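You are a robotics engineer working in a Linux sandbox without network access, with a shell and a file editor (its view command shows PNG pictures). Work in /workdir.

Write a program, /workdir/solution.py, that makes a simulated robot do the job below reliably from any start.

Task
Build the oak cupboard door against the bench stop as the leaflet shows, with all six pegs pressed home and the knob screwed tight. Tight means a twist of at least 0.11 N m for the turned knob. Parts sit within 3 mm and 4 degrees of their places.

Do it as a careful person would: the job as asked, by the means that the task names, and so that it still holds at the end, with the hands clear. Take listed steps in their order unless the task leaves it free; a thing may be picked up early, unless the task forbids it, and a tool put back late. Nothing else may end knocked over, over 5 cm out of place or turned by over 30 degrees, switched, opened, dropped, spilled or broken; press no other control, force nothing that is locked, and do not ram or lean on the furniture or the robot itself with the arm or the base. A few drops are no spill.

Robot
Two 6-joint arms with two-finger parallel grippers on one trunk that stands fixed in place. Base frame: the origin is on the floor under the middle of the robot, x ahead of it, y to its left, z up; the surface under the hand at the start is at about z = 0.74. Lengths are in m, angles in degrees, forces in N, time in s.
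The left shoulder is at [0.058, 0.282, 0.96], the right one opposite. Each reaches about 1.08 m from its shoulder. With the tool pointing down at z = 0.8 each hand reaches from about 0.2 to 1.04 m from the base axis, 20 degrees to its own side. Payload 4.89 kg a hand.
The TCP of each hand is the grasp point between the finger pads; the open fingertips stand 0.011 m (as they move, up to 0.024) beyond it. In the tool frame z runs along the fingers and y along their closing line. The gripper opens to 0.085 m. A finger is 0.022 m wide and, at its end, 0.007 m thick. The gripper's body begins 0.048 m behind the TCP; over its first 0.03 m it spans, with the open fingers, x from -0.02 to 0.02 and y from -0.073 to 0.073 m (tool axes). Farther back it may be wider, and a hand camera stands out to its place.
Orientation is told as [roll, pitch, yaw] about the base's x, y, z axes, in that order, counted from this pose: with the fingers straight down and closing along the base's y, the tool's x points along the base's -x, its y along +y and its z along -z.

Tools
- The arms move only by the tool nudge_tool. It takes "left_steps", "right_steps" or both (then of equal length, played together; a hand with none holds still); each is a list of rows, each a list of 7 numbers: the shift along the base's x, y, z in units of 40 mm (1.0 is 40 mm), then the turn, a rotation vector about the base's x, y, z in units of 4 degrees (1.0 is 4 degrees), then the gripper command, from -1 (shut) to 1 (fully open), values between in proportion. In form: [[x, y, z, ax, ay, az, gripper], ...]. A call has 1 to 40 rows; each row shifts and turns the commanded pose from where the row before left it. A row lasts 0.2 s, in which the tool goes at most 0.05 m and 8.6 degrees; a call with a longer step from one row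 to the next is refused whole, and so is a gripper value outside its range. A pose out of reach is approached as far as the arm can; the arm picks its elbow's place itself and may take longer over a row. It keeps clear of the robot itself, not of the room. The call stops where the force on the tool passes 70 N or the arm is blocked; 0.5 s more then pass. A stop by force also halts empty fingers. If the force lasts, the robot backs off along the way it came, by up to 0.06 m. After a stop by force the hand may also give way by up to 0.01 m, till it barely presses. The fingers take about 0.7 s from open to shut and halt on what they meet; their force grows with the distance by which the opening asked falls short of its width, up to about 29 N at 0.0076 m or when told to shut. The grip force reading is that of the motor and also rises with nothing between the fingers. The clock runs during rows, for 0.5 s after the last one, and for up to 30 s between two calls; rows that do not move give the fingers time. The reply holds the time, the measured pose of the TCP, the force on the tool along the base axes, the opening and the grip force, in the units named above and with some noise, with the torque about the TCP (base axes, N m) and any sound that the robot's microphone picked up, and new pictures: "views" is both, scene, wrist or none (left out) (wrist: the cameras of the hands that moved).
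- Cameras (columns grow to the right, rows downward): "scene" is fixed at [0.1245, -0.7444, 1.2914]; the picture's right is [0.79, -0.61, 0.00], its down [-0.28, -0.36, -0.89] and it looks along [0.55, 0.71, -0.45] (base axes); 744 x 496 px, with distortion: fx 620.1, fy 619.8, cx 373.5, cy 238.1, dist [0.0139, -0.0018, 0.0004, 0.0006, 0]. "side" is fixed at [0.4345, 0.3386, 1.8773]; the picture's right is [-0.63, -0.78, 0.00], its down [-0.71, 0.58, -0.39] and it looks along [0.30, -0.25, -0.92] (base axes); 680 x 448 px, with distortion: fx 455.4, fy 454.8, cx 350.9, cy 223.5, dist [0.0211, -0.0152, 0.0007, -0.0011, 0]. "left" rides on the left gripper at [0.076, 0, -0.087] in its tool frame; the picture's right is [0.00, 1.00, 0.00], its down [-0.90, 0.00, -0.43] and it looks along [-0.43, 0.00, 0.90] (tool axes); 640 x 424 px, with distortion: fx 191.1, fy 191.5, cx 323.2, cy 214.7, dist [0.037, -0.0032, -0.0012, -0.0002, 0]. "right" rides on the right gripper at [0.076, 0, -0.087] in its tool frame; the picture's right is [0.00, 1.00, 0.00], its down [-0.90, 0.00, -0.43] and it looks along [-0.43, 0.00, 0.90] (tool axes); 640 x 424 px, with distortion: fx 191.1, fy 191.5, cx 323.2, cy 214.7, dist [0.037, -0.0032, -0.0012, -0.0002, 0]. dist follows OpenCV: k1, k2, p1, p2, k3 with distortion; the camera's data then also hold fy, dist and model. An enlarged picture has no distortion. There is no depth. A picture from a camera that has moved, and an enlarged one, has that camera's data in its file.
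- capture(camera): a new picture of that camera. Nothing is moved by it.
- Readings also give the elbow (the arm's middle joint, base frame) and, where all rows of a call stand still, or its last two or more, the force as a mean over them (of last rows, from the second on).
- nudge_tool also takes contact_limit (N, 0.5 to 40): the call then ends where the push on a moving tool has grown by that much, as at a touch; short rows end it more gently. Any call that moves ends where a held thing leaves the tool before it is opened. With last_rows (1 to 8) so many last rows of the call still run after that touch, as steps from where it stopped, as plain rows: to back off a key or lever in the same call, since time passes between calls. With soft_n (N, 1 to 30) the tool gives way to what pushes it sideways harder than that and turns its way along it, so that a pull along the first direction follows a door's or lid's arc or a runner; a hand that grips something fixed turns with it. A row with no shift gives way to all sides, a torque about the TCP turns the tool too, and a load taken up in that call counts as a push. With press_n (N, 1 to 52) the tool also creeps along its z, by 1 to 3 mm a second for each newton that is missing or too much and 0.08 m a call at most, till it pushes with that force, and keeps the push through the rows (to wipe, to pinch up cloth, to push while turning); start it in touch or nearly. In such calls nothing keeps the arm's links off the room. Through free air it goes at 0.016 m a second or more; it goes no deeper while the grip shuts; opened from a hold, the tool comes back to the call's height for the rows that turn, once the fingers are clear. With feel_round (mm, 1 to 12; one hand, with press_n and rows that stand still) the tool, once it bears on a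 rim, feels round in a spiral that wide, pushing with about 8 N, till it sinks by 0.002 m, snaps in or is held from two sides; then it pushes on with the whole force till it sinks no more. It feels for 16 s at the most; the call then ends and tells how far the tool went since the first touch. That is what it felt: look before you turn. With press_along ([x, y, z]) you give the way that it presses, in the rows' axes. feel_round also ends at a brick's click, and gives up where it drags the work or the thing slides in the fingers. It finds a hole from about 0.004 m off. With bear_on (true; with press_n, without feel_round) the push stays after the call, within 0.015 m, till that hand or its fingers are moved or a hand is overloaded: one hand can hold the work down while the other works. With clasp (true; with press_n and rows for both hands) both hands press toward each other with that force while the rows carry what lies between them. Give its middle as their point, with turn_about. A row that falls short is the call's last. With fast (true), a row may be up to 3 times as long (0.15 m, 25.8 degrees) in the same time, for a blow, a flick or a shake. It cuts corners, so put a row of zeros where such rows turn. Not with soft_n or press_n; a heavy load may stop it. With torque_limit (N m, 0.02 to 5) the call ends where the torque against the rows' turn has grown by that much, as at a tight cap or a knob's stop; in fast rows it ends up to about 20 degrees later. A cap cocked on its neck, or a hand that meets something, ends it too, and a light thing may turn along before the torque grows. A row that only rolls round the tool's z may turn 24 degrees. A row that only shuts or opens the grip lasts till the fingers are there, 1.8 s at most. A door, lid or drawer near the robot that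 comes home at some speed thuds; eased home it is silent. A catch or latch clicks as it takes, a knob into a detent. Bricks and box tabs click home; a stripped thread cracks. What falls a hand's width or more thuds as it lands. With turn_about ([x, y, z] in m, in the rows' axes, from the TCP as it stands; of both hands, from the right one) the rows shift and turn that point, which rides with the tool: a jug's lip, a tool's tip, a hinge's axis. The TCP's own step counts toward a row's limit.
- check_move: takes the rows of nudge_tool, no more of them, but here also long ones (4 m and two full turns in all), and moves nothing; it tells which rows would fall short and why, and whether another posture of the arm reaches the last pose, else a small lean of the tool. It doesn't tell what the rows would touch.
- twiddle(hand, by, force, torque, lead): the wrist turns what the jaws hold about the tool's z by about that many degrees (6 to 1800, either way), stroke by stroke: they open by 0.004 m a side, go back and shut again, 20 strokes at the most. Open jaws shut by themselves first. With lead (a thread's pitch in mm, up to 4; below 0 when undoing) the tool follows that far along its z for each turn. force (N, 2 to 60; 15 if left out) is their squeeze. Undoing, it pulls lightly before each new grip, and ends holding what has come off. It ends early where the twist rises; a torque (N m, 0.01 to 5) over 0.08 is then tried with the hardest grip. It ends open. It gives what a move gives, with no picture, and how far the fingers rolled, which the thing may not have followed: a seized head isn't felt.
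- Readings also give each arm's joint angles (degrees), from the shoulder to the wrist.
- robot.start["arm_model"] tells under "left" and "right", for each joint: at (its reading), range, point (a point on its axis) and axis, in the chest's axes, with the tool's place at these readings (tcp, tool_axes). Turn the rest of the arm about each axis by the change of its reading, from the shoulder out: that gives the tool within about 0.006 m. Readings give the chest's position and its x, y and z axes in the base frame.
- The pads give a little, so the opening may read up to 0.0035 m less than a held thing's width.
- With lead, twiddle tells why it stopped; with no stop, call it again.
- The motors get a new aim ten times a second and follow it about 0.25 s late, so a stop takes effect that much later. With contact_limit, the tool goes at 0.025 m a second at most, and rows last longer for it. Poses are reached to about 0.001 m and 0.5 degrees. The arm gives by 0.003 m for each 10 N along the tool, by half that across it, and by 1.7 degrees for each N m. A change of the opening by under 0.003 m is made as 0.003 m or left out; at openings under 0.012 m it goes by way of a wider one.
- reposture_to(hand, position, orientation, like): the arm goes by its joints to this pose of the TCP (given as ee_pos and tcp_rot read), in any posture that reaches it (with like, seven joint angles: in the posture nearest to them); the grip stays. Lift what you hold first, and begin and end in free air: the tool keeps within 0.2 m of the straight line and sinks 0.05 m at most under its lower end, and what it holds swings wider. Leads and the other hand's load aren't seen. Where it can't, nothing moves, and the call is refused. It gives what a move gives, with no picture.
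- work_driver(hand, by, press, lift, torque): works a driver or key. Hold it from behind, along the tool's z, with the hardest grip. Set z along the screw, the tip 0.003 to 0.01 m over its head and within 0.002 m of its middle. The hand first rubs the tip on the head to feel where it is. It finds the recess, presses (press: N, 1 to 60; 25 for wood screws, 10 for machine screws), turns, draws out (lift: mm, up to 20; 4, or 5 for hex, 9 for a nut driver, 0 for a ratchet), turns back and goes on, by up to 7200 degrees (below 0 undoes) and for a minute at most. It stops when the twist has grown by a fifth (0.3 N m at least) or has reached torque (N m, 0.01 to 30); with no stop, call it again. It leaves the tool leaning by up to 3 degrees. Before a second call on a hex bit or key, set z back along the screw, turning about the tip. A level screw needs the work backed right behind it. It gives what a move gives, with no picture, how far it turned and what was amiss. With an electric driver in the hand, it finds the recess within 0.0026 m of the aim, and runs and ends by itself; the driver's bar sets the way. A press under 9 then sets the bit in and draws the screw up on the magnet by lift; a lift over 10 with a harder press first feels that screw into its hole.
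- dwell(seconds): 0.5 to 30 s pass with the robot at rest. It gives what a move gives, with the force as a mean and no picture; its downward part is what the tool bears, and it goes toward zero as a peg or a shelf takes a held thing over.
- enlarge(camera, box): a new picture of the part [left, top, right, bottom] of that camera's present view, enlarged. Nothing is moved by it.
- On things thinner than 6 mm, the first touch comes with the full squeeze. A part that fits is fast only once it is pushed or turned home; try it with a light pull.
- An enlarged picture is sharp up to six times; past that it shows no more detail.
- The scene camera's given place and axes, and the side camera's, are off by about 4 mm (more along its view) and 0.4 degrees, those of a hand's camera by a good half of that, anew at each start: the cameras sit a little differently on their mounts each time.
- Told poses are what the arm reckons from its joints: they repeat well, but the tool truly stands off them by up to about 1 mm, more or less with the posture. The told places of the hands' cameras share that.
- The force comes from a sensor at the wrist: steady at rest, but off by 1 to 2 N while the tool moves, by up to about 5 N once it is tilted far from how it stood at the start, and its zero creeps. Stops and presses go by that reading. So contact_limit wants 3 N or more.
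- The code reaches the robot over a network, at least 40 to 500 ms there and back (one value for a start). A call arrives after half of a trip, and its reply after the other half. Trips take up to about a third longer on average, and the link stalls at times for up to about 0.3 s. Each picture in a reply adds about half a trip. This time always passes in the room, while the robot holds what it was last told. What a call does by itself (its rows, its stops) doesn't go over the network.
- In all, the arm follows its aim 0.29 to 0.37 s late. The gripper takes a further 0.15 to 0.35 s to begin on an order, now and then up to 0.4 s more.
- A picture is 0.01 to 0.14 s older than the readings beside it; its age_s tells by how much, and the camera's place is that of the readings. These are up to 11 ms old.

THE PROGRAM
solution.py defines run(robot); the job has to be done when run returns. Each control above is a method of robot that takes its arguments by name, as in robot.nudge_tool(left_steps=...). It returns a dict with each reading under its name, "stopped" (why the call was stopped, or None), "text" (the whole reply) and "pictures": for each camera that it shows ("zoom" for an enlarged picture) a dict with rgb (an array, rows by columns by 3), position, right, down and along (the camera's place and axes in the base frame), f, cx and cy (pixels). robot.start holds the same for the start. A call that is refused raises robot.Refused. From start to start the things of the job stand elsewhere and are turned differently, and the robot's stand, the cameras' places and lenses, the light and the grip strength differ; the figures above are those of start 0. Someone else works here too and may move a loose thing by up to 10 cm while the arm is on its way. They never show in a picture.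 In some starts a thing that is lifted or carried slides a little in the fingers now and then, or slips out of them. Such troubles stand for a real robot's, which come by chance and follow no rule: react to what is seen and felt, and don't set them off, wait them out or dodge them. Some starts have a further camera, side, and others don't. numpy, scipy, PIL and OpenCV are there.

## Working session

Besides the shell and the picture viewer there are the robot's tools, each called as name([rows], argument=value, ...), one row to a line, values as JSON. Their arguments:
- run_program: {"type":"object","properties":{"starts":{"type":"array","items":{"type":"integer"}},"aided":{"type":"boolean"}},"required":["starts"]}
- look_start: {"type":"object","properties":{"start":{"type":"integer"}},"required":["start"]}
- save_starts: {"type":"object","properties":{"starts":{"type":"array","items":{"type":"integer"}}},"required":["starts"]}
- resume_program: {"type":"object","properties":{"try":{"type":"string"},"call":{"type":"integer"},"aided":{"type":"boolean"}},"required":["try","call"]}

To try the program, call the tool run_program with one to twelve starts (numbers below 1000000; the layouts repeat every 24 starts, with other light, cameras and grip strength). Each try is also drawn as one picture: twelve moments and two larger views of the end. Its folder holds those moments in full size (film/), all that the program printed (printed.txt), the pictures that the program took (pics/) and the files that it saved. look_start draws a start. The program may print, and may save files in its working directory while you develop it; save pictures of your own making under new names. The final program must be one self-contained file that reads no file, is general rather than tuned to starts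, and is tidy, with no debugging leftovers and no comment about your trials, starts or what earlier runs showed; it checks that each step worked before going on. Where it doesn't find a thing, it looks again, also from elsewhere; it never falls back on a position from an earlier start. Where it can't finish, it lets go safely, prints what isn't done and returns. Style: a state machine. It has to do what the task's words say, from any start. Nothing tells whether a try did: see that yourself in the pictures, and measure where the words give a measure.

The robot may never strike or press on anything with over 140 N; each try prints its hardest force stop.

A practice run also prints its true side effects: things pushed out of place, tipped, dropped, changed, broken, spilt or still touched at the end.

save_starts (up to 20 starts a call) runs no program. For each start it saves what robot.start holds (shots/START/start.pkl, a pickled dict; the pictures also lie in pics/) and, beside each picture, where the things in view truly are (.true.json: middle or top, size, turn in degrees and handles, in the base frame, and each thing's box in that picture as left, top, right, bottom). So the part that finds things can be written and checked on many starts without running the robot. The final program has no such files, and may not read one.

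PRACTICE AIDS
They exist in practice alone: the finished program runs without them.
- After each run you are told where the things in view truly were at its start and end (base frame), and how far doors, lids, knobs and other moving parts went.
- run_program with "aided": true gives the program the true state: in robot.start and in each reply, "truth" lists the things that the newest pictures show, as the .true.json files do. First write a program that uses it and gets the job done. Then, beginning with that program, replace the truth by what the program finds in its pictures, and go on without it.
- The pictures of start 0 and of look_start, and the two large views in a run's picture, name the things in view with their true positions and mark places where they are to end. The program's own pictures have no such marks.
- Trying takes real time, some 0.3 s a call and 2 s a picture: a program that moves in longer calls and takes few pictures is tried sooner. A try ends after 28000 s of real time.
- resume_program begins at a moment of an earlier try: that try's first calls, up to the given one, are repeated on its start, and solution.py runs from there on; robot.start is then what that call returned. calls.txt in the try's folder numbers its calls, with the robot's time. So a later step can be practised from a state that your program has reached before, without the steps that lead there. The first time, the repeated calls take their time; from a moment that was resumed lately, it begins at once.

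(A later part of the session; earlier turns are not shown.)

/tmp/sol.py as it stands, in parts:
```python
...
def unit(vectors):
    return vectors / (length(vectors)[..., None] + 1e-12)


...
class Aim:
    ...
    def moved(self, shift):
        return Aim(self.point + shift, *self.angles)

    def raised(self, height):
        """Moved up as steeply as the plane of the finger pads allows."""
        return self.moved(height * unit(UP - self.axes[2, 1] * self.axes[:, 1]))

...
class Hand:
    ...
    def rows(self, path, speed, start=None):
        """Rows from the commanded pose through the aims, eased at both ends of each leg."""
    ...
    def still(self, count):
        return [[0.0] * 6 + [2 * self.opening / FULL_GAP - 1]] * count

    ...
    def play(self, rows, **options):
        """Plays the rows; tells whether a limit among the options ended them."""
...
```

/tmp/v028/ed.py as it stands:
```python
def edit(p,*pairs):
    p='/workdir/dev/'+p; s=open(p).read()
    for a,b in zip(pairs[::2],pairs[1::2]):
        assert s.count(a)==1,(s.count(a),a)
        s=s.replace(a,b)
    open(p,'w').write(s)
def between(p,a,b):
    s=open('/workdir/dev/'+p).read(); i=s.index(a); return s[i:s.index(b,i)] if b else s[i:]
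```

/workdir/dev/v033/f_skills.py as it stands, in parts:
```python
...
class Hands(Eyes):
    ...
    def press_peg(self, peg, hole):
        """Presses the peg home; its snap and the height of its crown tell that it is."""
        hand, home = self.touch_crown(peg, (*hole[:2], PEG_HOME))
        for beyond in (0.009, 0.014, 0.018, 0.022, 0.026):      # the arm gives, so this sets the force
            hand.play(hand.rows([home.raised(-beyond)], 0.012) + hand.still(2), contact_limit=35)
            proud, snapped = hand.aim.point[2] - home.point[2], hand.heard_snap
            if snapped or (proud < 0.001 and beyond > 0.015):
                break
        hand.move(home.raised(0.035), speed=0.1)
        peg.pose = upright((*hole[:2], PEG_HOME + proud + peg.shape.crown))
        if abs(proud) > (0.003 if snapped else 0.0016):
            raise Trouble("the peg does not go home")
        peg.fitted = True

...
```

```bash
cd /workdir/dev; sed -n 1,402p f_skills.py
```

```text
# ------------------------------------------------------------------ what the hands do
class Eyes:
    """Getting about, and looking."""

    def __init__(self, robot, scene, planner):
        self.robot, self.scene, self.planner, self.hands = robot, scene, planner, planner.hands
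        self.holding = None                 # the grip, while a hand holds a part
        self.last_aim = None                # the hand and the aim of the latest errand

    def go(self, hand, aim, gap=FULL_GAP):
        """Parks the other hand and takes this one, with what it holds, to the aim."""
        self.park(*(other for other in self.hands if other is not hand))
        if self.holding:
            grip = self.holding
            hand.travel(self.planner.route(hand, aim, grip.width, grip.part, grip.held), 0.0)
        else:
            hand.travel(self.planner.route(hand, aim, gap), gap)

    def park(self, *hands):
        for hand in hands:
            if not hand.parked:
                hand.travel(self.planner.route(hand, hand.parking, min(hand.opening, FULL_GAP)), FULL_GAP)

    def move_both(self, aims):
        rows = [hand.rows([aim], 0.22) for hand, aim in zip(self.hands, aims)]
        rows = [r + hand.still(max(map(len, rows)) + 2 - len(r)) for hand, r in zip(self.hands, rows)]
        reply = self.robot.nudge_tool(left_steps=rows[0], right_steps=rows[1], views="none")
        if any([hand.note(reply, r) for hand, r in zip(self.hands, rows)]):
            raise Trouble(reply["stopped"])

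    def survey(self, shift):
        """Pictures of the whole bench from above the leaflet's height; the shift varies the viewpoints."""
        rows, views = [(0.6, 1.0, 0), (0.77, 1.0, 0), (0.89, 1.04, 12)], []
        for hand in self.hands:
            hand.opening = FULL_GAP
        for ys, order in (((0.14, -0.45), rows), ((0.45, -0.14), rows[::-1])):
            for x, z, tilt in order:
                self.move_both([Aim((x - abs(shift) / 2, y + shift, z), 0, tilt) for y in ys])
                views += [hand.enlarge((140, 0, 500, 238)) for hand in self.hands]
        self.move_both([hand.parking for hand in self.hands])
        return Survey(self.scene, views)

    def view_from(self, eyes, targets, yaw=None, hands=None):
        """Takes a camera to the first of the eyes that it can reach; gives its hand, or None."""
        for eye in eyes:
            hand, aim = self.planner.viewpoint(eye, targets, yaw, hands)
            if hand:
                self.last_aim = hand, aim
                self.go(hand, aim)
                return hand
        return None

    def view_door(self, x, y, hands=None):
        """A picture of the door, with its hinge stile, from above a point of it."""
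        targets = apply(self.scene.door, [(x, y, THICK), (WIDTH, y, THICK)])
        eyes = [targets[0] + (-back, 0, 0.2) for back in (0, 0.03, -0.04, 0.06, -0.08, 0.1, 0.15)]
        hand = self.view_from(eyes, targets, yaw_of(self.scene.door), hands)
        if not hand:
            raise Trouble("no hand gets over the door")
        return hand.look(apply(self.scene.door, cloud((min(x, 0) - 0.1, -0.16, 0), (0.05, 0.16, THICK), math.inf)))

    def calibrate(self, hand, stile):
        """Views the stile with the wrist turned and tilted in several ways."""
        aims, blocks = [], self.scene.blocks()
        for way in range(0, 360, 90):
            stations = [(0.17, 0, 0.11), (0.25, -25, 0.06), (0.18, 20, 0.17)]
            for height, tilt, back in stations[:2] if way % 180 else stations:
                eye = apply(stile.pose, (-back * heading(way)[0], 0, height))
                aim = hand.aim_for(Aim.placing(CAMERA_ON_TOOL[:3, 3], eye, yaw_of(stile.pose) + way, tilt).pose)
                if hand.slack(aim) > 0 and self.planner.room(hand, aim, FULL_GAP, blocks) > 0.01:
                    aims.append(aim)
        views = []
        for aim in sorted(aims, key=lambda a: round(a.yaw)):
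            self.go(hand, aim)
            views.append(hand.look_at(stile))
        hand.mount, hand.offset = np.zeros(6), np.zeros(3)
        fits = [(calibrate(hand, views, stile.shape, stile.pose @ flat(0, 0, flip, 0)), hand.mount)
                for flip in (0, 180) if len(views) >= 4]
        fit, hand.mount = max(fits, key=lambda pair: pair[0].share("hole"), default=(None, np.zeros(6)))
        if not fit or min(fit.share("hole"), fit.share("left", "right")) < 0.6:
            hand.mount = np.zeros(6)
            raise Trouble(f"the {hand.name} camera could not be calibrated")
        hand.offset[2] = BENCH - fit.pose[2, 3]
        stile.pose = flat(*fit.pose[:2, 3], yaw_of(fit.pose))

    def locate_hinge(self, hand):
        """Where this hand sees the hinge stile."""
        hinge = self.scene.hinge
        fit = Fit([self.view_door(WIDTH / 2, 0.04 * hand.side, [hand])], hinge.shape, hinge.pose, 0.008)
        if fit.share() < 0.45:
            raise Trouble("the hinge stile is not where it was")
        return fit.pose

    def measure(self, hand, part):
        """Corrects the part's pose by a close look."""
        view = hand.look_at(part)
        fit = Fit([view], part.shown, part.pose, 0.006, part.freedom)
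        redness = np.median(sample(view.redness, view.project(apply(fit.pose, part.shown.core))[None]))
        marks = max(map(fit.share, ("front", "back", "hole", "head")))
        least = 0.55 if isinstance(part.shape, Oak) and not part.askew else 0.45
        if redness < part.shape.least_redness or min(fit.share(), marks) < least:
            self.scene.doubted.append(part.centre)
            raise Trouble(f"the {part.kind} is not where it was")
        part.pose = fit.pose

    def sees_groove(self, rail, side):
        """Whether that side of the rail has a groove: going down its face, a dark slot is
        followed by a lit lip. None if no camera gets a view of it."""
        eyes = [apply(rail.pose, (along, side * out, up))
                for out, up in ((0.13, 0.175), (0.11, 0.19), (0.17, 0.22)) for along in (0, -0.06, 0.06)]
        hand = self.view_from(eyes, apply(rail.pose, [(0, 0, THICK)]))
        if not hand:
            return None
        view = hand.look_at(rail)
        if Fit([view], rail.shape, rail.pose, 0.004).share() < 0.4:
            raise Trouble("the rail is not where it was")
        along, height = np.meshgrid(np.arange(-0.05, 0.05, 0.001), np.arange(0.03, -0.008, -0.0005))
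        face = apply(rail.pose, np.dstack([along, np.full_like(along, side * WIDTH / 2), height]))
        strips = np.median(sample(view.red, view.project(face)).reshape(len(face), 10, -1), 2)
        rises = []
        for profile in strips.T:
            top = np.argmax(profile[:32] - profile[3:35]) + 2
            below = profile[top + 8:top + 34]
            darkest = np.minimum.accumulate(below)
            rises.append(((below - darkest) / (below + darkest + 10)).max())
        return bool(np.median(rises) > 0.1)

    def inspect(self, part, seat):
        """Measures the door from above, and counts the part as fitted if it lies in its seat."""
        scene = self.scene
        view = self.view_door(seat[0] - 0.025 * (part.kind == "rail"), 0.4 * seat[1])
        scene.refit([view])
        hidden_ends, lengthwise = part.kind == "board", part.kind != "rail"
        fit = Fit([view], scene.uncovered(part), part.pose, 0.004,
                  (0.01, 0.01 * (not hidden_ends), 0, 0, 0, 5), scene.door[:3, :3])
        x, y, yaw = scene.in_door(fit.pose)
        if max(fit.share("left"), fit.share("right")) < 0.5:
            raise Trouble(f"the {part.kind} was not seen in the door")
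        part.pose = fit.pose
        if (abs(x - seat[0]) > HOME_WITHIN or abs(y - seat[1]) > 0.003 * (1 + lengthwise)
                or abs(wrap(yaw - seat[2])) > 2.5):
            raise Trouble(f"the {part.kind} is not home")
        part.fitted = True


class Hands(Eyes):
    """Handling the parts; each skill raises Trouble when its check fails."""

    def reach(self, grip):
        """Brings the open fingers round the part, after a closer look at it."""
        hand, part = grip.hand, grip.part
        self.last_aim = hand, grip.aim
        there = hand.aim.near(grip.aim, 0.008, 6) and hand.opening > grip.width + 0.005
        if not there:
            self.go(hand, grip.aim.raised(HOVER), grip.gap)
        self.measure(hand, part)
        aim = Aim.of(part.pose @ inverse(grip.held), grip.aim.yaw)
        if not aim.near(grip.aim, 0.012, 10):
            raise Trouble(f"the {part.kind} has moved")
        on_floor = part.kind == "peg" and abs(part.pose[2, 0]) < 0.8
        path = [aim.raised(HOVER - 0.01)] * (not there) + [aim.raised(-0.003 * on_floor)]
        touched = hand.feel(*path, limit=4)
        short = hand.aim.point[2] - aim.point[2]
        if touched and short > (0.007 if part.askew else 0.003):
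            raise Trouble(f"something is in the way of the fingers at the {part.kind}")
        if on_floor:
            rise = (short + 0.001) * touched
            part.pose = frame(rise * UP) @ part.pose
            hand.move(aim.raised(rise), still=2)

    def take(self, grip):
        """Grips the part; gives the grip as it turned out."""
        hand, part = grip.hand, grip.part
        self.reach(grip)
        hand.set_gap(0.0)
        if abs(hand.gap - grip.width) > 0.003:
            hand.set_gap(grip.gap)
            raise Trouble(f"the fingers missed the {part.kind}")
        x, _, z = apply(inverse(hand.pose), part.centre)
        self.holding = grip._replace(held=frame((x, grip.held[1, 3], z), grip.held[:3, :3]))
        return self.holding

    def release(self):
        grip, self.holding = self.holding, None
        grip.part.pose = grip.hand.pose @ grip.held
        grip.hand.set_gap(grip.gap)

    def fetch(self, carry, hover):
        """Takes the part to a little above its goal; gives the aim that brings it there."""
        grip = self.take(carry.grip)
        aim = Aim.of(carry.goal @ inverse(grip.held), carry.aim.yaw)
        self.go(grip.hand, aim.raised(hover))
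        self.last_aim = grip.hand, aim
        if grip.hand.gap < grip.width - 0.006:
            raise Trouble(f"the {grip.part.kind} has slipped out")
        return aim

    def lay(self, carry):
        """Lays the part on the bench."""
        hand, part = carry.grip.hand, carry.grip.part
        aim = self.fetch(carry, 0.03)
        if not hand.feel(aim.raised(-0.004), limit=4):
            hand.feel(aim.raised(-0.02), limit=4)
        if hand.aim.point[2] - aim.point[2] > 0.01:
            raise Trouble(f"the {part.kind} did not come down on the bench")
        self.release()
        if part.shape in ON_EDGE.values():
            hand.set_gap(0.04)
            raise Trouble(f"the {part.kind} was tipped onto its face and has to be looked for")
        part.pose = frame((*part.centre[:2], carry.goal[2, 3]), carry.goal[:3, :3])
        self.measure(hand, part)

    def roll(self, peg, stroke):
        """Rolls a peg aside under the fingertips."""
        hand, before = stroke.hand, peg.centre
        self.last_aim = hand, stroke.aim
        self.go(hand, stroke.aim.raised(0.03), 0.0)
        if not hand.feel(stroke.aim.raised(-0.003), limit=3) or hand.aim.point[2] > stroke.aim.point[2] + 0.003:
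            raise Trouble("the fingers did not come down on the peg")
        pressed = hand.aim.raised(-0.002)
        end = pressed.moved(2 * stroke.shift)
        hand.move(pressed, end, speed=0.03)
        hand.travel([end.raised(HOVER)], 0.04)
        peg.pose = frame(stroke.shift) @ peg.pose
        self.measure(hand, peg)
        if (peg.centre - before) @ unit(stroke.shift) < 0.002:
            raise Trouble("the peg does not roll")

    def shove(self, part, stroke):
        """Pushes a part into the open; where it ends has to be seen anew."""
        self.last_aim = stroke.hand, stroke.aim
        self.go(stroke.hand, stroke.aim.raised(0.03), 0.0)
        if not stroke.hand.feel(stroke.aim, limit=4):
            stroke.hand.feel(stroke.end, limit=8)
            stroke.hand.move(stroke.hand.aim.moved(-0.006 * unit(stroke.shift)), speed=0.05)
            part.pose = frame(stroke.shift) @ part.pose
        raise Trouble(f"the {part.kind} was pushed aside and has to be looked for")

    def let_go(self):
        """Puts down what is held, on free bench if it is in the air, and parks both hands."""
        grip = self.holding
        if grip and grip.hand.gap > 0.006:
            hand, part = grip.hand, grip.part
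            part.pose = hand.pose @ grip.held
            if part.points[:, 2].min() > BENCH + 0.003:
                aim = self.planner.put_down(grip._replace(aim=hand.aim))
                if aim:
                    self.go(hand, aim.raised(0.03))
                hand.feel(hand.aim.raised(-0.1), limit=4)
            self.release()
        self.holding = None
        self.park(*self.hands)

    def slide(self, part, seat, entry, end):
        """Slides the part along its lane to x = end, feeling for the opening that it meets at x = entry."""
        scene, (_, y, yaw) = self.scene, seat
        grips = [grip for grip in self.planner.grips(part) if part.kind == "rail" or abs(grip.aim.tilt) < 5]
        carry = self.planner.carry(grips, [scene.on_door(end, y, yaw)])
        if not carry:
            raise Trouble(f"no hand can slide the {part.kind}")
        grip = self.take(carry.grip)
        hand, x = grip.hand, scene.in_door(part.pose)[0]

        def aim(depth, aside):
            return Aim.of(scene.on_door(depth, y + aside, yaw) @ inverse(grip.held), carry.aim.yaw).raised(0.0003)

        for aside in (0, 0.0015, -0.0015, 0.003, -0.003):
            if x < entry + 0.005:
                hand.move(aim(min(x, entry - 0.004), aside), speed=0.04, still=2)
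            hand.feel(aim(end + 0.004 * (end == seat[0]), aside), limit=10)
            x = scene.in_door(hand.pose @ grip.held)[0]
            if x > entry + 0.005:
                break
        self.release()
        part.pose = flat(*part.centre[:2], yaw_of(part.pose))
        if x <= entry + 0.005:
            raise Trouble(f"the {part.kind} does not enter")

    def push(self, part, seat, gap):
        """Pushes the part towards the stop with the edges of both fingers, until it bears."""
        scene, x = self.scene, self.scene.in_door(part.pose)[0]
        edge, travel = (-FINGER_WIDE / 2, 0, finger_tip(gap)), seat[0] - x
        face = apply(scene.door, (seat[0] - WIDTH / 2, seat[1], 0.004))
        options = [(Aim.placing(edge, face + FINGER_WIDE * heading(tilt)[1] * UP, yaw_of(scene.door), tilt).pose,
                    0.004 * tilt) for tilt in (0, 15, 25)]
        hand, home = self.planner.choose(options, gap, part)
        if not hand:
            raise Trouble(f"no hand can push the {part.kind}")
        self.last_aim, ahead = (hand, home), scene.door[:3, 0]
        behind = home.moved(-(travel + 0.007) * ahead)
        self.go(hand, behind.raised(0.03), gap)
        if hand.feel(behind, limit=4):
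            raise Trouble(f"something is in the way behind the {part.kind}")
        for force in (12, 30):
            hand.feel(home.moved(0.0012 * force * ahead), limit=force)
            short = (home.point - hand.aim.point) @ ahead
            if short < 0.0012:
                break
        part.pose = frame((travel - short) * ahead) @ part.pose
        hand.move(hand.aim.moved(-0.004 * ahead), speed=0.05, still=0)

    def push_along(self, stile, side, beyond):
        """Pushes the closing stile by its end on that side until it is level with the hinge stile."""
        door = self.scene.door
        ahead = -side * door[:3, 1]
        end = apply(door, (STILE_SEAT[0], side * (STILE_LEN / 2 - beyond), 0.008))
        edges = {bearing(-way * ahead): (way * FINGER_WIDE / 2, 0, finger_tip(0.0)) for way in (-1, 1)}
        options = [(Aim.placing(edge, end, yaw, 0, lean).pose, 0.004 * abs(lean))
                   for yaw, edge in edges.items() for lean in (0, -15, 15)]
        hand, home = self.planner.choose(options, 0.0, stile)
        if not hand:
            raise Trouble("no hand gets at the end of the stile")
        self.last_aim, behind = (hand, home), home.moved(-0.014 * ahead)
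        self.go(hand, behind.raised(0.03), 0.0)
        if hand.feel(behind, limit=4):
            raise Trouble("something is in the way at the end of the stile")
        hand.feel(home, limit=15)
        hand.move(behind, speed=0.05, still=0)

    def straighten(self, rail, y):
        """Pinches a pegged rail's free tenon, which brings it to y."""
        point, yaw = apply(self.scene.door, (-RAIL_BODY - 0.018, y, 0.003)), yaw_of(self.scene.door)
        hand, aim = self.planner.choose([(Aim.touching(point, TENON_WIDE, yaw, 0).pose, 0)], 0.036, rail)
        if not hand:
            raise Trouble("no hand can straighten the rail")
        self.go(hand, aim.raised(0.03), 0.036)
        if hand.feel(aim, limit=4):
            raise Trouble("something is in the way at the tenon")
        hand.set_gap(0.0)
        hand.set_gap(0.036)

    def hover_over(self, carry, stile, height, most_turn):
        """Brings a peg or the knob over its goal on the stile; gives the aim for that goal. The
        arm's errors change with its posture, so both are measured from the very posture of the work."""
        aim = self.fetch(carry, height)
        hand, part = self.holding.hand, self.holding.part
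        part.pose = hand.pose @ self.holding.held
        view, axes = hand.look_at(part), hand.pose[:3, :3]
        fits = [Fit([view], IN_HAND[part.kind], nudged(part.pose, np.array([0, 0, 0, 0, twist, 0]), axes),
                    0.005, IN_FINGERS, axes) for twist in (0, 10, -10)]
        held = max(fits, key=lambda fit: fit.share() + 0.08 * (fit is fits[0]))
        slid = np.subtract(*(apply(pose, (part.shape.foot, 0, 0)) for pose in (held.pose, part.pose)))
        turned = math.degrees(math.acos(min(held.pose[:3, 0] @ part.pose[:3, 0], 1)))
        if held.share() < 0.6 or turned > most_turn or length(slid) > 0.007:
            raise Trouble(f"the {part.kind} has slid in the fingers")
        seen = Fit([hand.look_at(stile)], stile.shape, stile.pose, 0.004, (0.003, 0.003, 0.002, 0, 0, 0.5))
        if seen.share() < 0.45:
            raise Trouble("the stile is not where it was")
        # One picture tells little of small errors, so these are followed only in part.
        slid[:2] *= 1 if length(slid[:2]) > 0.004 else 0.3
        goal = carry.goal[:3, 3]
        error = np.clip((apply(seen.pose @ inverse(stile.pose), goal) - goal) * (0.5, 0.5, 0), -0.001, 0.001)
        self.holding = self.holding._replace(held=inverse(hand.pose) @ frame(slid - error) @ part.pose)
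        return aim.moved(error - slid)

    @staticmethod
    def find_way_in(hand, aim, enough, step):
        """Lowers a held thing to the aim, and then at spots round it, until it gets within enough of
        the aim's height, or nearly so and clearly deeper than at the other spots."""
        def probe(along, across):
            shifted = aim.moved(step * (along * heading(aim.yaw) + across * heading(aim.yaw + 90)))
            hand.move(shifted.raised(0.009), speed=0.05, still=2)
            hand.feel(shifted, limit=4)
            return hand.aim.point[2] - aim.point[2]

        heights = {}
        for spot in sorted(itertools.product(range(-3, 4), range(-2, 3)), key=lambda s: math.hypot(*s))[:23]:
            heights[spot] = probe(*spot)
            deep = np.clip(np.median(list(heights.values())) - 0.0015, enough, enough + 0.001)
            lowest = min(heights, key=heights.get)
            if lowest != spot and heights[lowest] < deep:
                heights[lowest] = probe(*lowest)
            if heights[lowest] < deep:
                return
        raise Trouble("the way in was not found")

    def stand_peg(self, carry, stile, depth):
        """Stands a peg in its hole, about that deep."""
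        hand = carry.grip.hand
        aim = self.hover_over(carry, stile, depth + 0.012, 9)
        self.find_way_in(hand, aim.raised(depth - 0.006), 0.0025, 0.0018)
        try:
            hand.feel(Aim((*hand.aim.point[:2], aim.point[2]), *aim.angles), limit=18)
        finally:                            # it sticks in its hole, and would lift the door
            self.release()

    def touch_crown(self, part, point):
        """Lowers the shut fingertips onto a peg or the knob, whose crown belongs at the point."""
        options = [(Aim.touching(point, 0.0, yaw, tilt).pose, 0.01 * tilt)
                   for yaw in range(0, 360, 20) for tilt in (0, 15, 30)]
        hand, home = self.planner.choose(options, 0.0, part)
        if not hand:
            raise Trouble(f"no hand gets over the {part.kind}")
        self.last_aim = hand, home
        self.go(hand, home.raised(0.028), 0.0)
        if not hand.feel(home.raised(-0.007), limit=4) or not -0.003 < hand.aim.point[2] - home.point[2] < 0.017:
            self.scene.doubted.append(part.centre)
            raise Trouble(f"the {part.kind} does not stand in its place")
        return hand, home
```

```bash
cd /workdir/dev; cat g_job.py
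```

```text
# ------------------------------------------------------------------ the job
class State(enum.Enum):
    SURVEY = "mapping the bench"
    CALIBRATE = "calibrating the cameras"
    MAP = "finding the parts"
    RAILS = "the rails in the hinge stile"
    HINGE_PEGS = "the pegs in the hinge stile"
    BOARDS = "the boards in their grooves"
    CLOSING_STILE = "the closing stile on the rails"
    CLOSING_PEGS = "the pegs in the closing stile"
    KNOB = "the knob screwed tight"
    SQUARE_UP = "the door against the stop"
    LOOK_OVER = "looking the door over"
    RECOVER = "letting go"
    WITHDRAW = "lifting the hands clear"
    GIVE_UP = "giving up"
    DONE = "done"


STEPS = [State.RAILS, State.HINGE_PEGS, State.BOARDS, State.CLOSING_STILE,
         State.CLOSING_PEGS, State.KNOB, State.SQUARE_UP]
LANES = (0.0, PITCH, -PITCH)
MOST_ACTIONS, MOST_TROUBLES, MOST_TROUBLES_IN_A_ROW = 250, 30, 8


class Job:
    """The state machine. A step's state does one action, chosen by where the parts lie, and
    names the next state; so a step can be taken up again from whatever a mishap leaves."""

    def __init__(self, robot):
        readings = dict(robot.start)
        self.mishaps = (Trouble, robot.Refused, ValueError, cv2.error)     # the last two: a useless picture
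        self.scene = Scene()
        self.planner = Planner(self.scene, [Hand(robot, readings, name) for name in ("left", "right")])
        self.hands = Hands(robot, self.scene, self.planner)
        self.step, self.pictures, self.lost_at = STEPS[0], None, None
        self.troubles = self.in_a_row = self.fruitless_looks = self.pinches = 0
        self.progress, self.skews = 0, []

    def run(self):
        state = State.SURVEY
        for _ in range(MOST_ACTIONS):
            if state in (State.DONE, State.GIVE_UP):
                break
            if state in STEPS:
                self.step = state
            try:
                state = getattr(self, state.name.lower())()
            except self.mishaps as trouble:
                print(f"{state.value}: {trouble}")
                state = self.after_trouble(state)
        if state is State.DONE:
            print("The door is built.")
        else:
            self.give_up()

    def after_trouble(self, state):
        fitted = sum(part.fitted for part in self.scene.parts)
        self.in_a_row = 1 if fitted > self.progress else self.in_a_row + 1
        self.troubles, self.progress = self.troubles + 1, max(fitted, self.progress)
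        if self.hands.last_aim:
            self.planner.failed.append(self.hands.last_aim)
        if self.hands.holding:
            self.lost_at = self.hands.holding.hand.aim.point
        self.hands.last_aim = None
        if self.troubles > MOST_TROUBLES or self.in_a_row > MOST_TROUBLES_IN_A_ROW:
            return State.GIVE_UP
        return State.WITHDRAW if state is State.RECOVER else State.RECOVER

    def recover(self):
        if self.scene.sheet is not None:
            self.hands.let_go()
        return State.SURVEY

    def withdraw(self):
        self.hands.holding = None
        for hand in self.planner.hands:
            if not hand.parked:
                hand.withdraw()
        return State.RECOVER

    def give_up(self):
        try:
            self.recover()
        except self.mishaps:
            self.withdraw()
        print("Not done:", "; ".join(step.value for step in STEPS[STEPS.index(self.step):]))

    # -------------------------------------------------------------- seeing
    def survey(self):
        self.pictures = self.hands.survey((0, 0.06, -0.06)[(self.in_a_row // 2 + self.fruitless_looks) % 3])
        return State.CALIBRATE if self.scene.stop is None else State.MAP

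    def calibrate(self):
        """Calibrates both cameras on the closing stile, and makes both hands agree on the hinge stile."""
        scene, (first, second) = self.scene, self.planner.hands
        self.pictures.find_fixtures()
        self.pictures.find_stiles()
        self.hands.calibrate(first, scene.loose("stile")[0])
        scene.hinge.pose = self.hands.locate_hinge(first)
        self.hands.calibrate(second, scene.loose("stile")[0])
        second.offset[:2] = (scene.hinge.pose - self.hands.locate_hinge(second))[:2, 3]
        scene.stop = scene.door
        self.pictures.find_fixtures()
        return State.MAP

    def map(self):
        self.pictures.find_all(self.lost_at)
        missing = self.scene.missing()
        if missing and self.fruitless_looks < 2:
            print("Looking again for:", ", ".join(missing))
            self.fruitless_looks += 1
            self.hands.let_go()
            return State.SURVEY
        self.fruitless_looks = 0
        return self.step

    # -------------------------------------------------------------- moving parts about
    def lay_aside(self, part, useful=lambda: True):
        """Takes the part to a free place; if no grip fits, makes room round it."""
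        carry = self.planner.lay_aside(part, self.planner.grips(part), useful)
        others = sorted((other for other in self.scene.loose() if other is not part), key=part.distance)
        for other in others[:3]:
            if not carry and part.distance(other) < 0.04:
                carry = self.planner.lay_aside(other, self.planner.grips(other))
        if carry:
            self.hands.lay(carry)
        else:
            self.work_free(part)

    def work_free(self, part):
        """Rolls or pushes a part towards a place where a grip fits."""
        roll = self.planner.roll(part) if part.kind == "peg" and abs(part.pose[2, 0]) < 0.3 else None
        shove = None if roll and roll.cost < MAKESHIFT else self.planner.shove(part)
        if roll and (not shove or roll.cost < shove.cost + 0.5):
            self.hands.roll(part, roll)
        elif shove:
            self.hands.shove(part, shove)
        else:
            raise Trouble(f"no hand gets at the {part.kind}")

    def in_the_way(self, part, y, half_width):
        """The loose parts in a lane of the door, and those that lie askew anywhere."""
        lane = Block(self.scene.door, (-DOOR_DEEP, y - half_width, 0), (WIDTH, y + half_width, 0.1))
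        return [other for other in self.scene.loose()
                if other is not part and (other.askew or lane.distance(other.points).min() < 0)]

    def best_carry(self, parts, goals, suits=None):
        """The best carry of one of the parts to one of the goals. If there is none, a part is
        moved to where it is handier, and the step has to ask again."""
        if not parts:
            raise Trouble("a part for this step was not found")

        def plan(part):
            firm = [grip for grip in self.planner.grips(part) if grip.cost < MAKESHIFT]
            return self.planner.carry(firm, goals(part), suits)

        carry = min(filter(None, map(plan, parts)), key=lambda c: c.cost, default=None)
        if not carry:
            part = max(parts, key=lambda p: bool(self.planner.grips(p)))
            self.lay_aside(part, lambda: plan(part))
        return carry

    def line_up(self, seats, start, half_width):
        """Works towards having one of the parts in a clear lane before one of its seats
        (x, y, yaw in the door's frame). Gives that part and seat once it is so."""
        scene = self.scene
        if not seats:
            raise Trouble("a part for this step was not found")

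        def lined_up(part, seat):
            x, y, yaw = scene.in_door(part.pose)
            return (not part.askew and start - 0.015 < x < seat[0] + 0.005
                    and abs(y - seat[1]) < 0.012 and abs(wrap(yaw - seat[2])) < 8)

        options = [(part, seat, self.in_the_way(part, seat[1], half_width)) for part, seat in seats]
        part, seat, blockers = min(options, key=lambda o: (not lined_up(*o[:2]), len(o[2])))
        if blockers:
            self.lay_aside(max(blockers, key=lambda p: (p.points[:, 2].max() * p.askew, bool(self.planner.grips(p)))))
        elif lined_up(part, seat):
            return part, seat
        else:
            free = [(part, seat) for part, seat, blockers in options if not blockers]
            carry = self.best_carry(list(dict(free)),
                                    lambda p: [scene.on_door(start, *seat[1:]) for part, seat in free if part is p])
            if carry:
                self.hands.lay(carry)
        return None, None

    # -------------------------------------------------------------- the leaflet's steps
    def rails(self):
        scene = self.scene
        taken = [round(scene.in_door(rail.pose)[1] / PITCH) * PITCH for rail in scene.fitted("rail")]
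        if len(taken) == len(LANES):
            return State.HINGE_PEGS
        for rail, side in itertools.product(scene.loose("rail"), (1, -1)):
            if side not in rail.grooves:
                seen = None if rail.askew else self.hands.sees_groove(rail, side)
                if seen is None:
                    self.lay_aside(rail)
                    rail.grooves = {}
                else:
                    rail.grooves[side] = seen
                return State.RAILS
        # A groove has to face each neighbouring lane, and no other way.
        free = [y for y in LANES if y not in taken]
        if (collections.Counter(sum(rail.grooves.values()) for rail in scene.loose("rail"))
                - collections.Counter(1 + (y == 0) for y in free)):
            for rail in scene.loose("rail"):
                rail.grooves = {}
            raise Trouble("the grooves that were seen do not add up")
        seats = [(rail, (-RAIL_BODY / 2, y, yaw)) for rail in scene.loose("rail") for y in free
                 for yaw, left in ((0, 1), (180, -1)) if (rail.grooves[left], rail.grooves[-left]) == (y <= 0, y >= 0)]
        rail, seat = self.line_up(seats, -0.11, 0.05)
        if rail:
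            self.hands.slide(rail, seat, -RAIL_LEN / 2, seat[0])
            self.hands.inspect(rail, seat)
        return State.RAILS

    def peg(self, stile):
        """One action on the stile's pegs; tells whether all three are home."""
        scene, depth = self.scene, 0.013
        holes = [hole for hole in peg_holes(stile) if not any(peg.stands_at(hole) for peg in scene.fitted("peg"))]
        for peg, hole in itertools.product(scene.loose("peg"), holes):
            if peg.stands_at(hole):
                self.hands.press_peg(peg, hole)
                return False
        if holes:
            goals = [upright(holes[0] + (SHAPES["peg"].foot - depth) * UP, spin) for spin in range(0, 360, 20)]
            carry = self.best_carry(scene.loose("peg"), lambda peg: goals)
            if carry:
                self.hands.stand_peg(carry, stile, depth)
        return not holes

    def hinge_pegs(self):
        return State.BOARDS if self.peg(self.scene.hinge) else State.HINGE_PEGS

    def boards(self):
        scene = self.scene
        rails = sorted(scene.tenon_places())
        counts = [sum(scene.in_door(board.pose)[1] * side > 0 for board in scene.fitted("board")) for side in (-1, 1)]
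        row = min(counts)
        if row == 3:
            return State.CLOSING_STILE
        seats = [(board, (-WIDTH * (row + 0.5), (rails[bay] + rails[bay + 1]) / 2, yaw))
                 for board in scene.loose("board") for bay in (0, 1) if counts[bay] == row for yaw in (90, -90)]
        board, seat = self.line_up(seats, -0.175, 0.055)
        entry = -RAIL_BODY - WIDTH / 2
        if board and scene.in_door(board.pose)[0] < entry + 0.005:
            self.hands.slide(board, seat, entry, min(seat[0] - 0.024, -0.07))
        elif board:
            self.hands.push(board, seat, 0.03)
            self.hands.inspect(board, (seat[0], math.copysign(PITCH / 2, seat[1]), seat[2]))
        return State.BOARDS

    def closing_stile(self):
        scene = self.scene
        if scene.closing:
            return State.CLOSING_PEGS if self.frame_is_true() else State.CLOSING_STILE
        errors = np.array([wrap(y, PITCH) for y in scene.tenon_places()])
        entry = WIDTH / -2 - (RAIL_LEN + RAIL_BODY) / 2
        stile, seat = self.line_up([(stile, (STILE_SEAT[0], (errors.min() + errors.max()) / 2, 90))
                                    for stile in scene.loose("stile")], -0.18, 0.155)
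        if stile and scene.in_door(stile.pose)[0] > entry + 0.005:
            self.hands.push(stile, seat, FULL_GAP)
            self.hands.inspect(stile, STILE_SEAT)
        elif stile and max(np.ptp(errors), *np.abs(errors)) > 0.0016 and self.pinches < 4 + 2 * self.in_a_row:
            worst, self.pinches = np.argmax(np.abs(errors)), self.pinches + 1
            self.hands.straighten(scene.fitted("rail")[worst], scene.tenon_places()[worst] - errors[worst])
            scene.refit([self.hands.view_door(-0.1, 0)])
        elif stile:
            self.hands.slide(stile, seat, entry, entry + 0.009)
        return State.CLOSING_STILE

    def frame_is_true(self):
        """Tells whether the frame is square and closed; if it is not, pushes the closing stile to make it so."""
        stile = self.scene.closing
        x, y, _ = self.scene.in_door(stile.pose)
        if abs(y) > 0.0015 and len(self.skews) < 5:
            beyond = 0.6 * sum(abs(skew) for skew in self.skews if skew * y > 0)
            self.skews.append(y)
            self.hands.push_along(stile, math.copysign(1, y), min(beyond, 0.003))
        elif abs(x - STILE_SEAT[0]) <= HOME_WITHIN:
            return True
        self.hands.push(stile, STILE_SEAT, 0.05)
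        self.hands.inspect(stile, STILE_SEAT)
        return False

    def closing_pegs(self):
        return State.KNOB if self.peg(self.scene.closing) else State.CLOSING_PEGS

    def knob(self):
        seat = knob_seat(self.scene.closing)
        if self.scene.fitted("knob"):
            return State.SQUARE_UP
        for knob in self.scene.loose("knob"):
            if knob.stands_at(seat):
                if self.hands.tighten(knob):
                    self.hands.check_knob_down(knob, seat)
                return State.KNOB

        def suits(grip, aim):
            return abs(aim.tilt) + abs(aim.lean) < 2 and grip.hand.slack(Aim(aim.point, aim.yaw - FIRST_TURN)) > 0

        goals = [upright(seat, spin) for spin in range(0, 360, 20)]
        carry = self.best_carry(self.scene.loose("knob"), lambda knob: goals, suits)
        if carry:
            self.hands.start_knob(carry, self.scene.closing)
        return State.KNOB

    def square_up(self):
        self.hands.push(self.scene.closing, STILE_SEAT, 0.05)
        self.hands.inspect(self.scene.closing, STILE_SEAT)
        return State.LOOK_OVER

    def look_over(self):
        """Checks that the finished door lies true against the stop, and takes the hands away."""
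        scene, stile = self.scene, self.scene.closing
        if not self.frame_is_true():
            return State.LOOK_OVER
        x, y, yaw = scene.in_door(scene.stop)
        if x > 0.0015 or max(abs(y), abs(scene.in_door(stile.pose)[1])) > 0.0025 or abs(yaw) > 1:
            raise Trouble("the door does not lie square against the stop")
        self.hands.let_go()
        return State.DONE


def run(robot):
    Job(robot).run()
```

```bash
cd /workdir/dev; cat > /tmp/e.py <<'EOF'
from ed import *
edit('f_skills.py',
'''        for beyond in (0.009, 0.014, 0.018, 0.022, 0.026):      # the arm gives, so this sets the force
            hand.play(hand.rows([home.raised(-beyond)], 0.012) + hand.still(2), contact_limit=35)
''',
'''        # The arm gives, so the depth of the aim sets the force; it gives outwards too, which is made up for.
        inwards = unit((hand.base - home.point) * (1, 1, 0))
        for beyond in (0.009, 0.014, 0.018, 0.022, 0.026):
            pressed = home.raised(-beyond).moved(0.18 * beyond * inwards)
            hand.play(hand.rows([pressed], 0.012) + hand.still(2), contact_limit=35)
''')
EOF
PYTHONPATH=. python3 /tmp/e.py; awk 'length>120{print FILENAME": "FNR}' [a-g]_*.py; ./mk.sh ""
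```

```text
2291 ../solution.py
```

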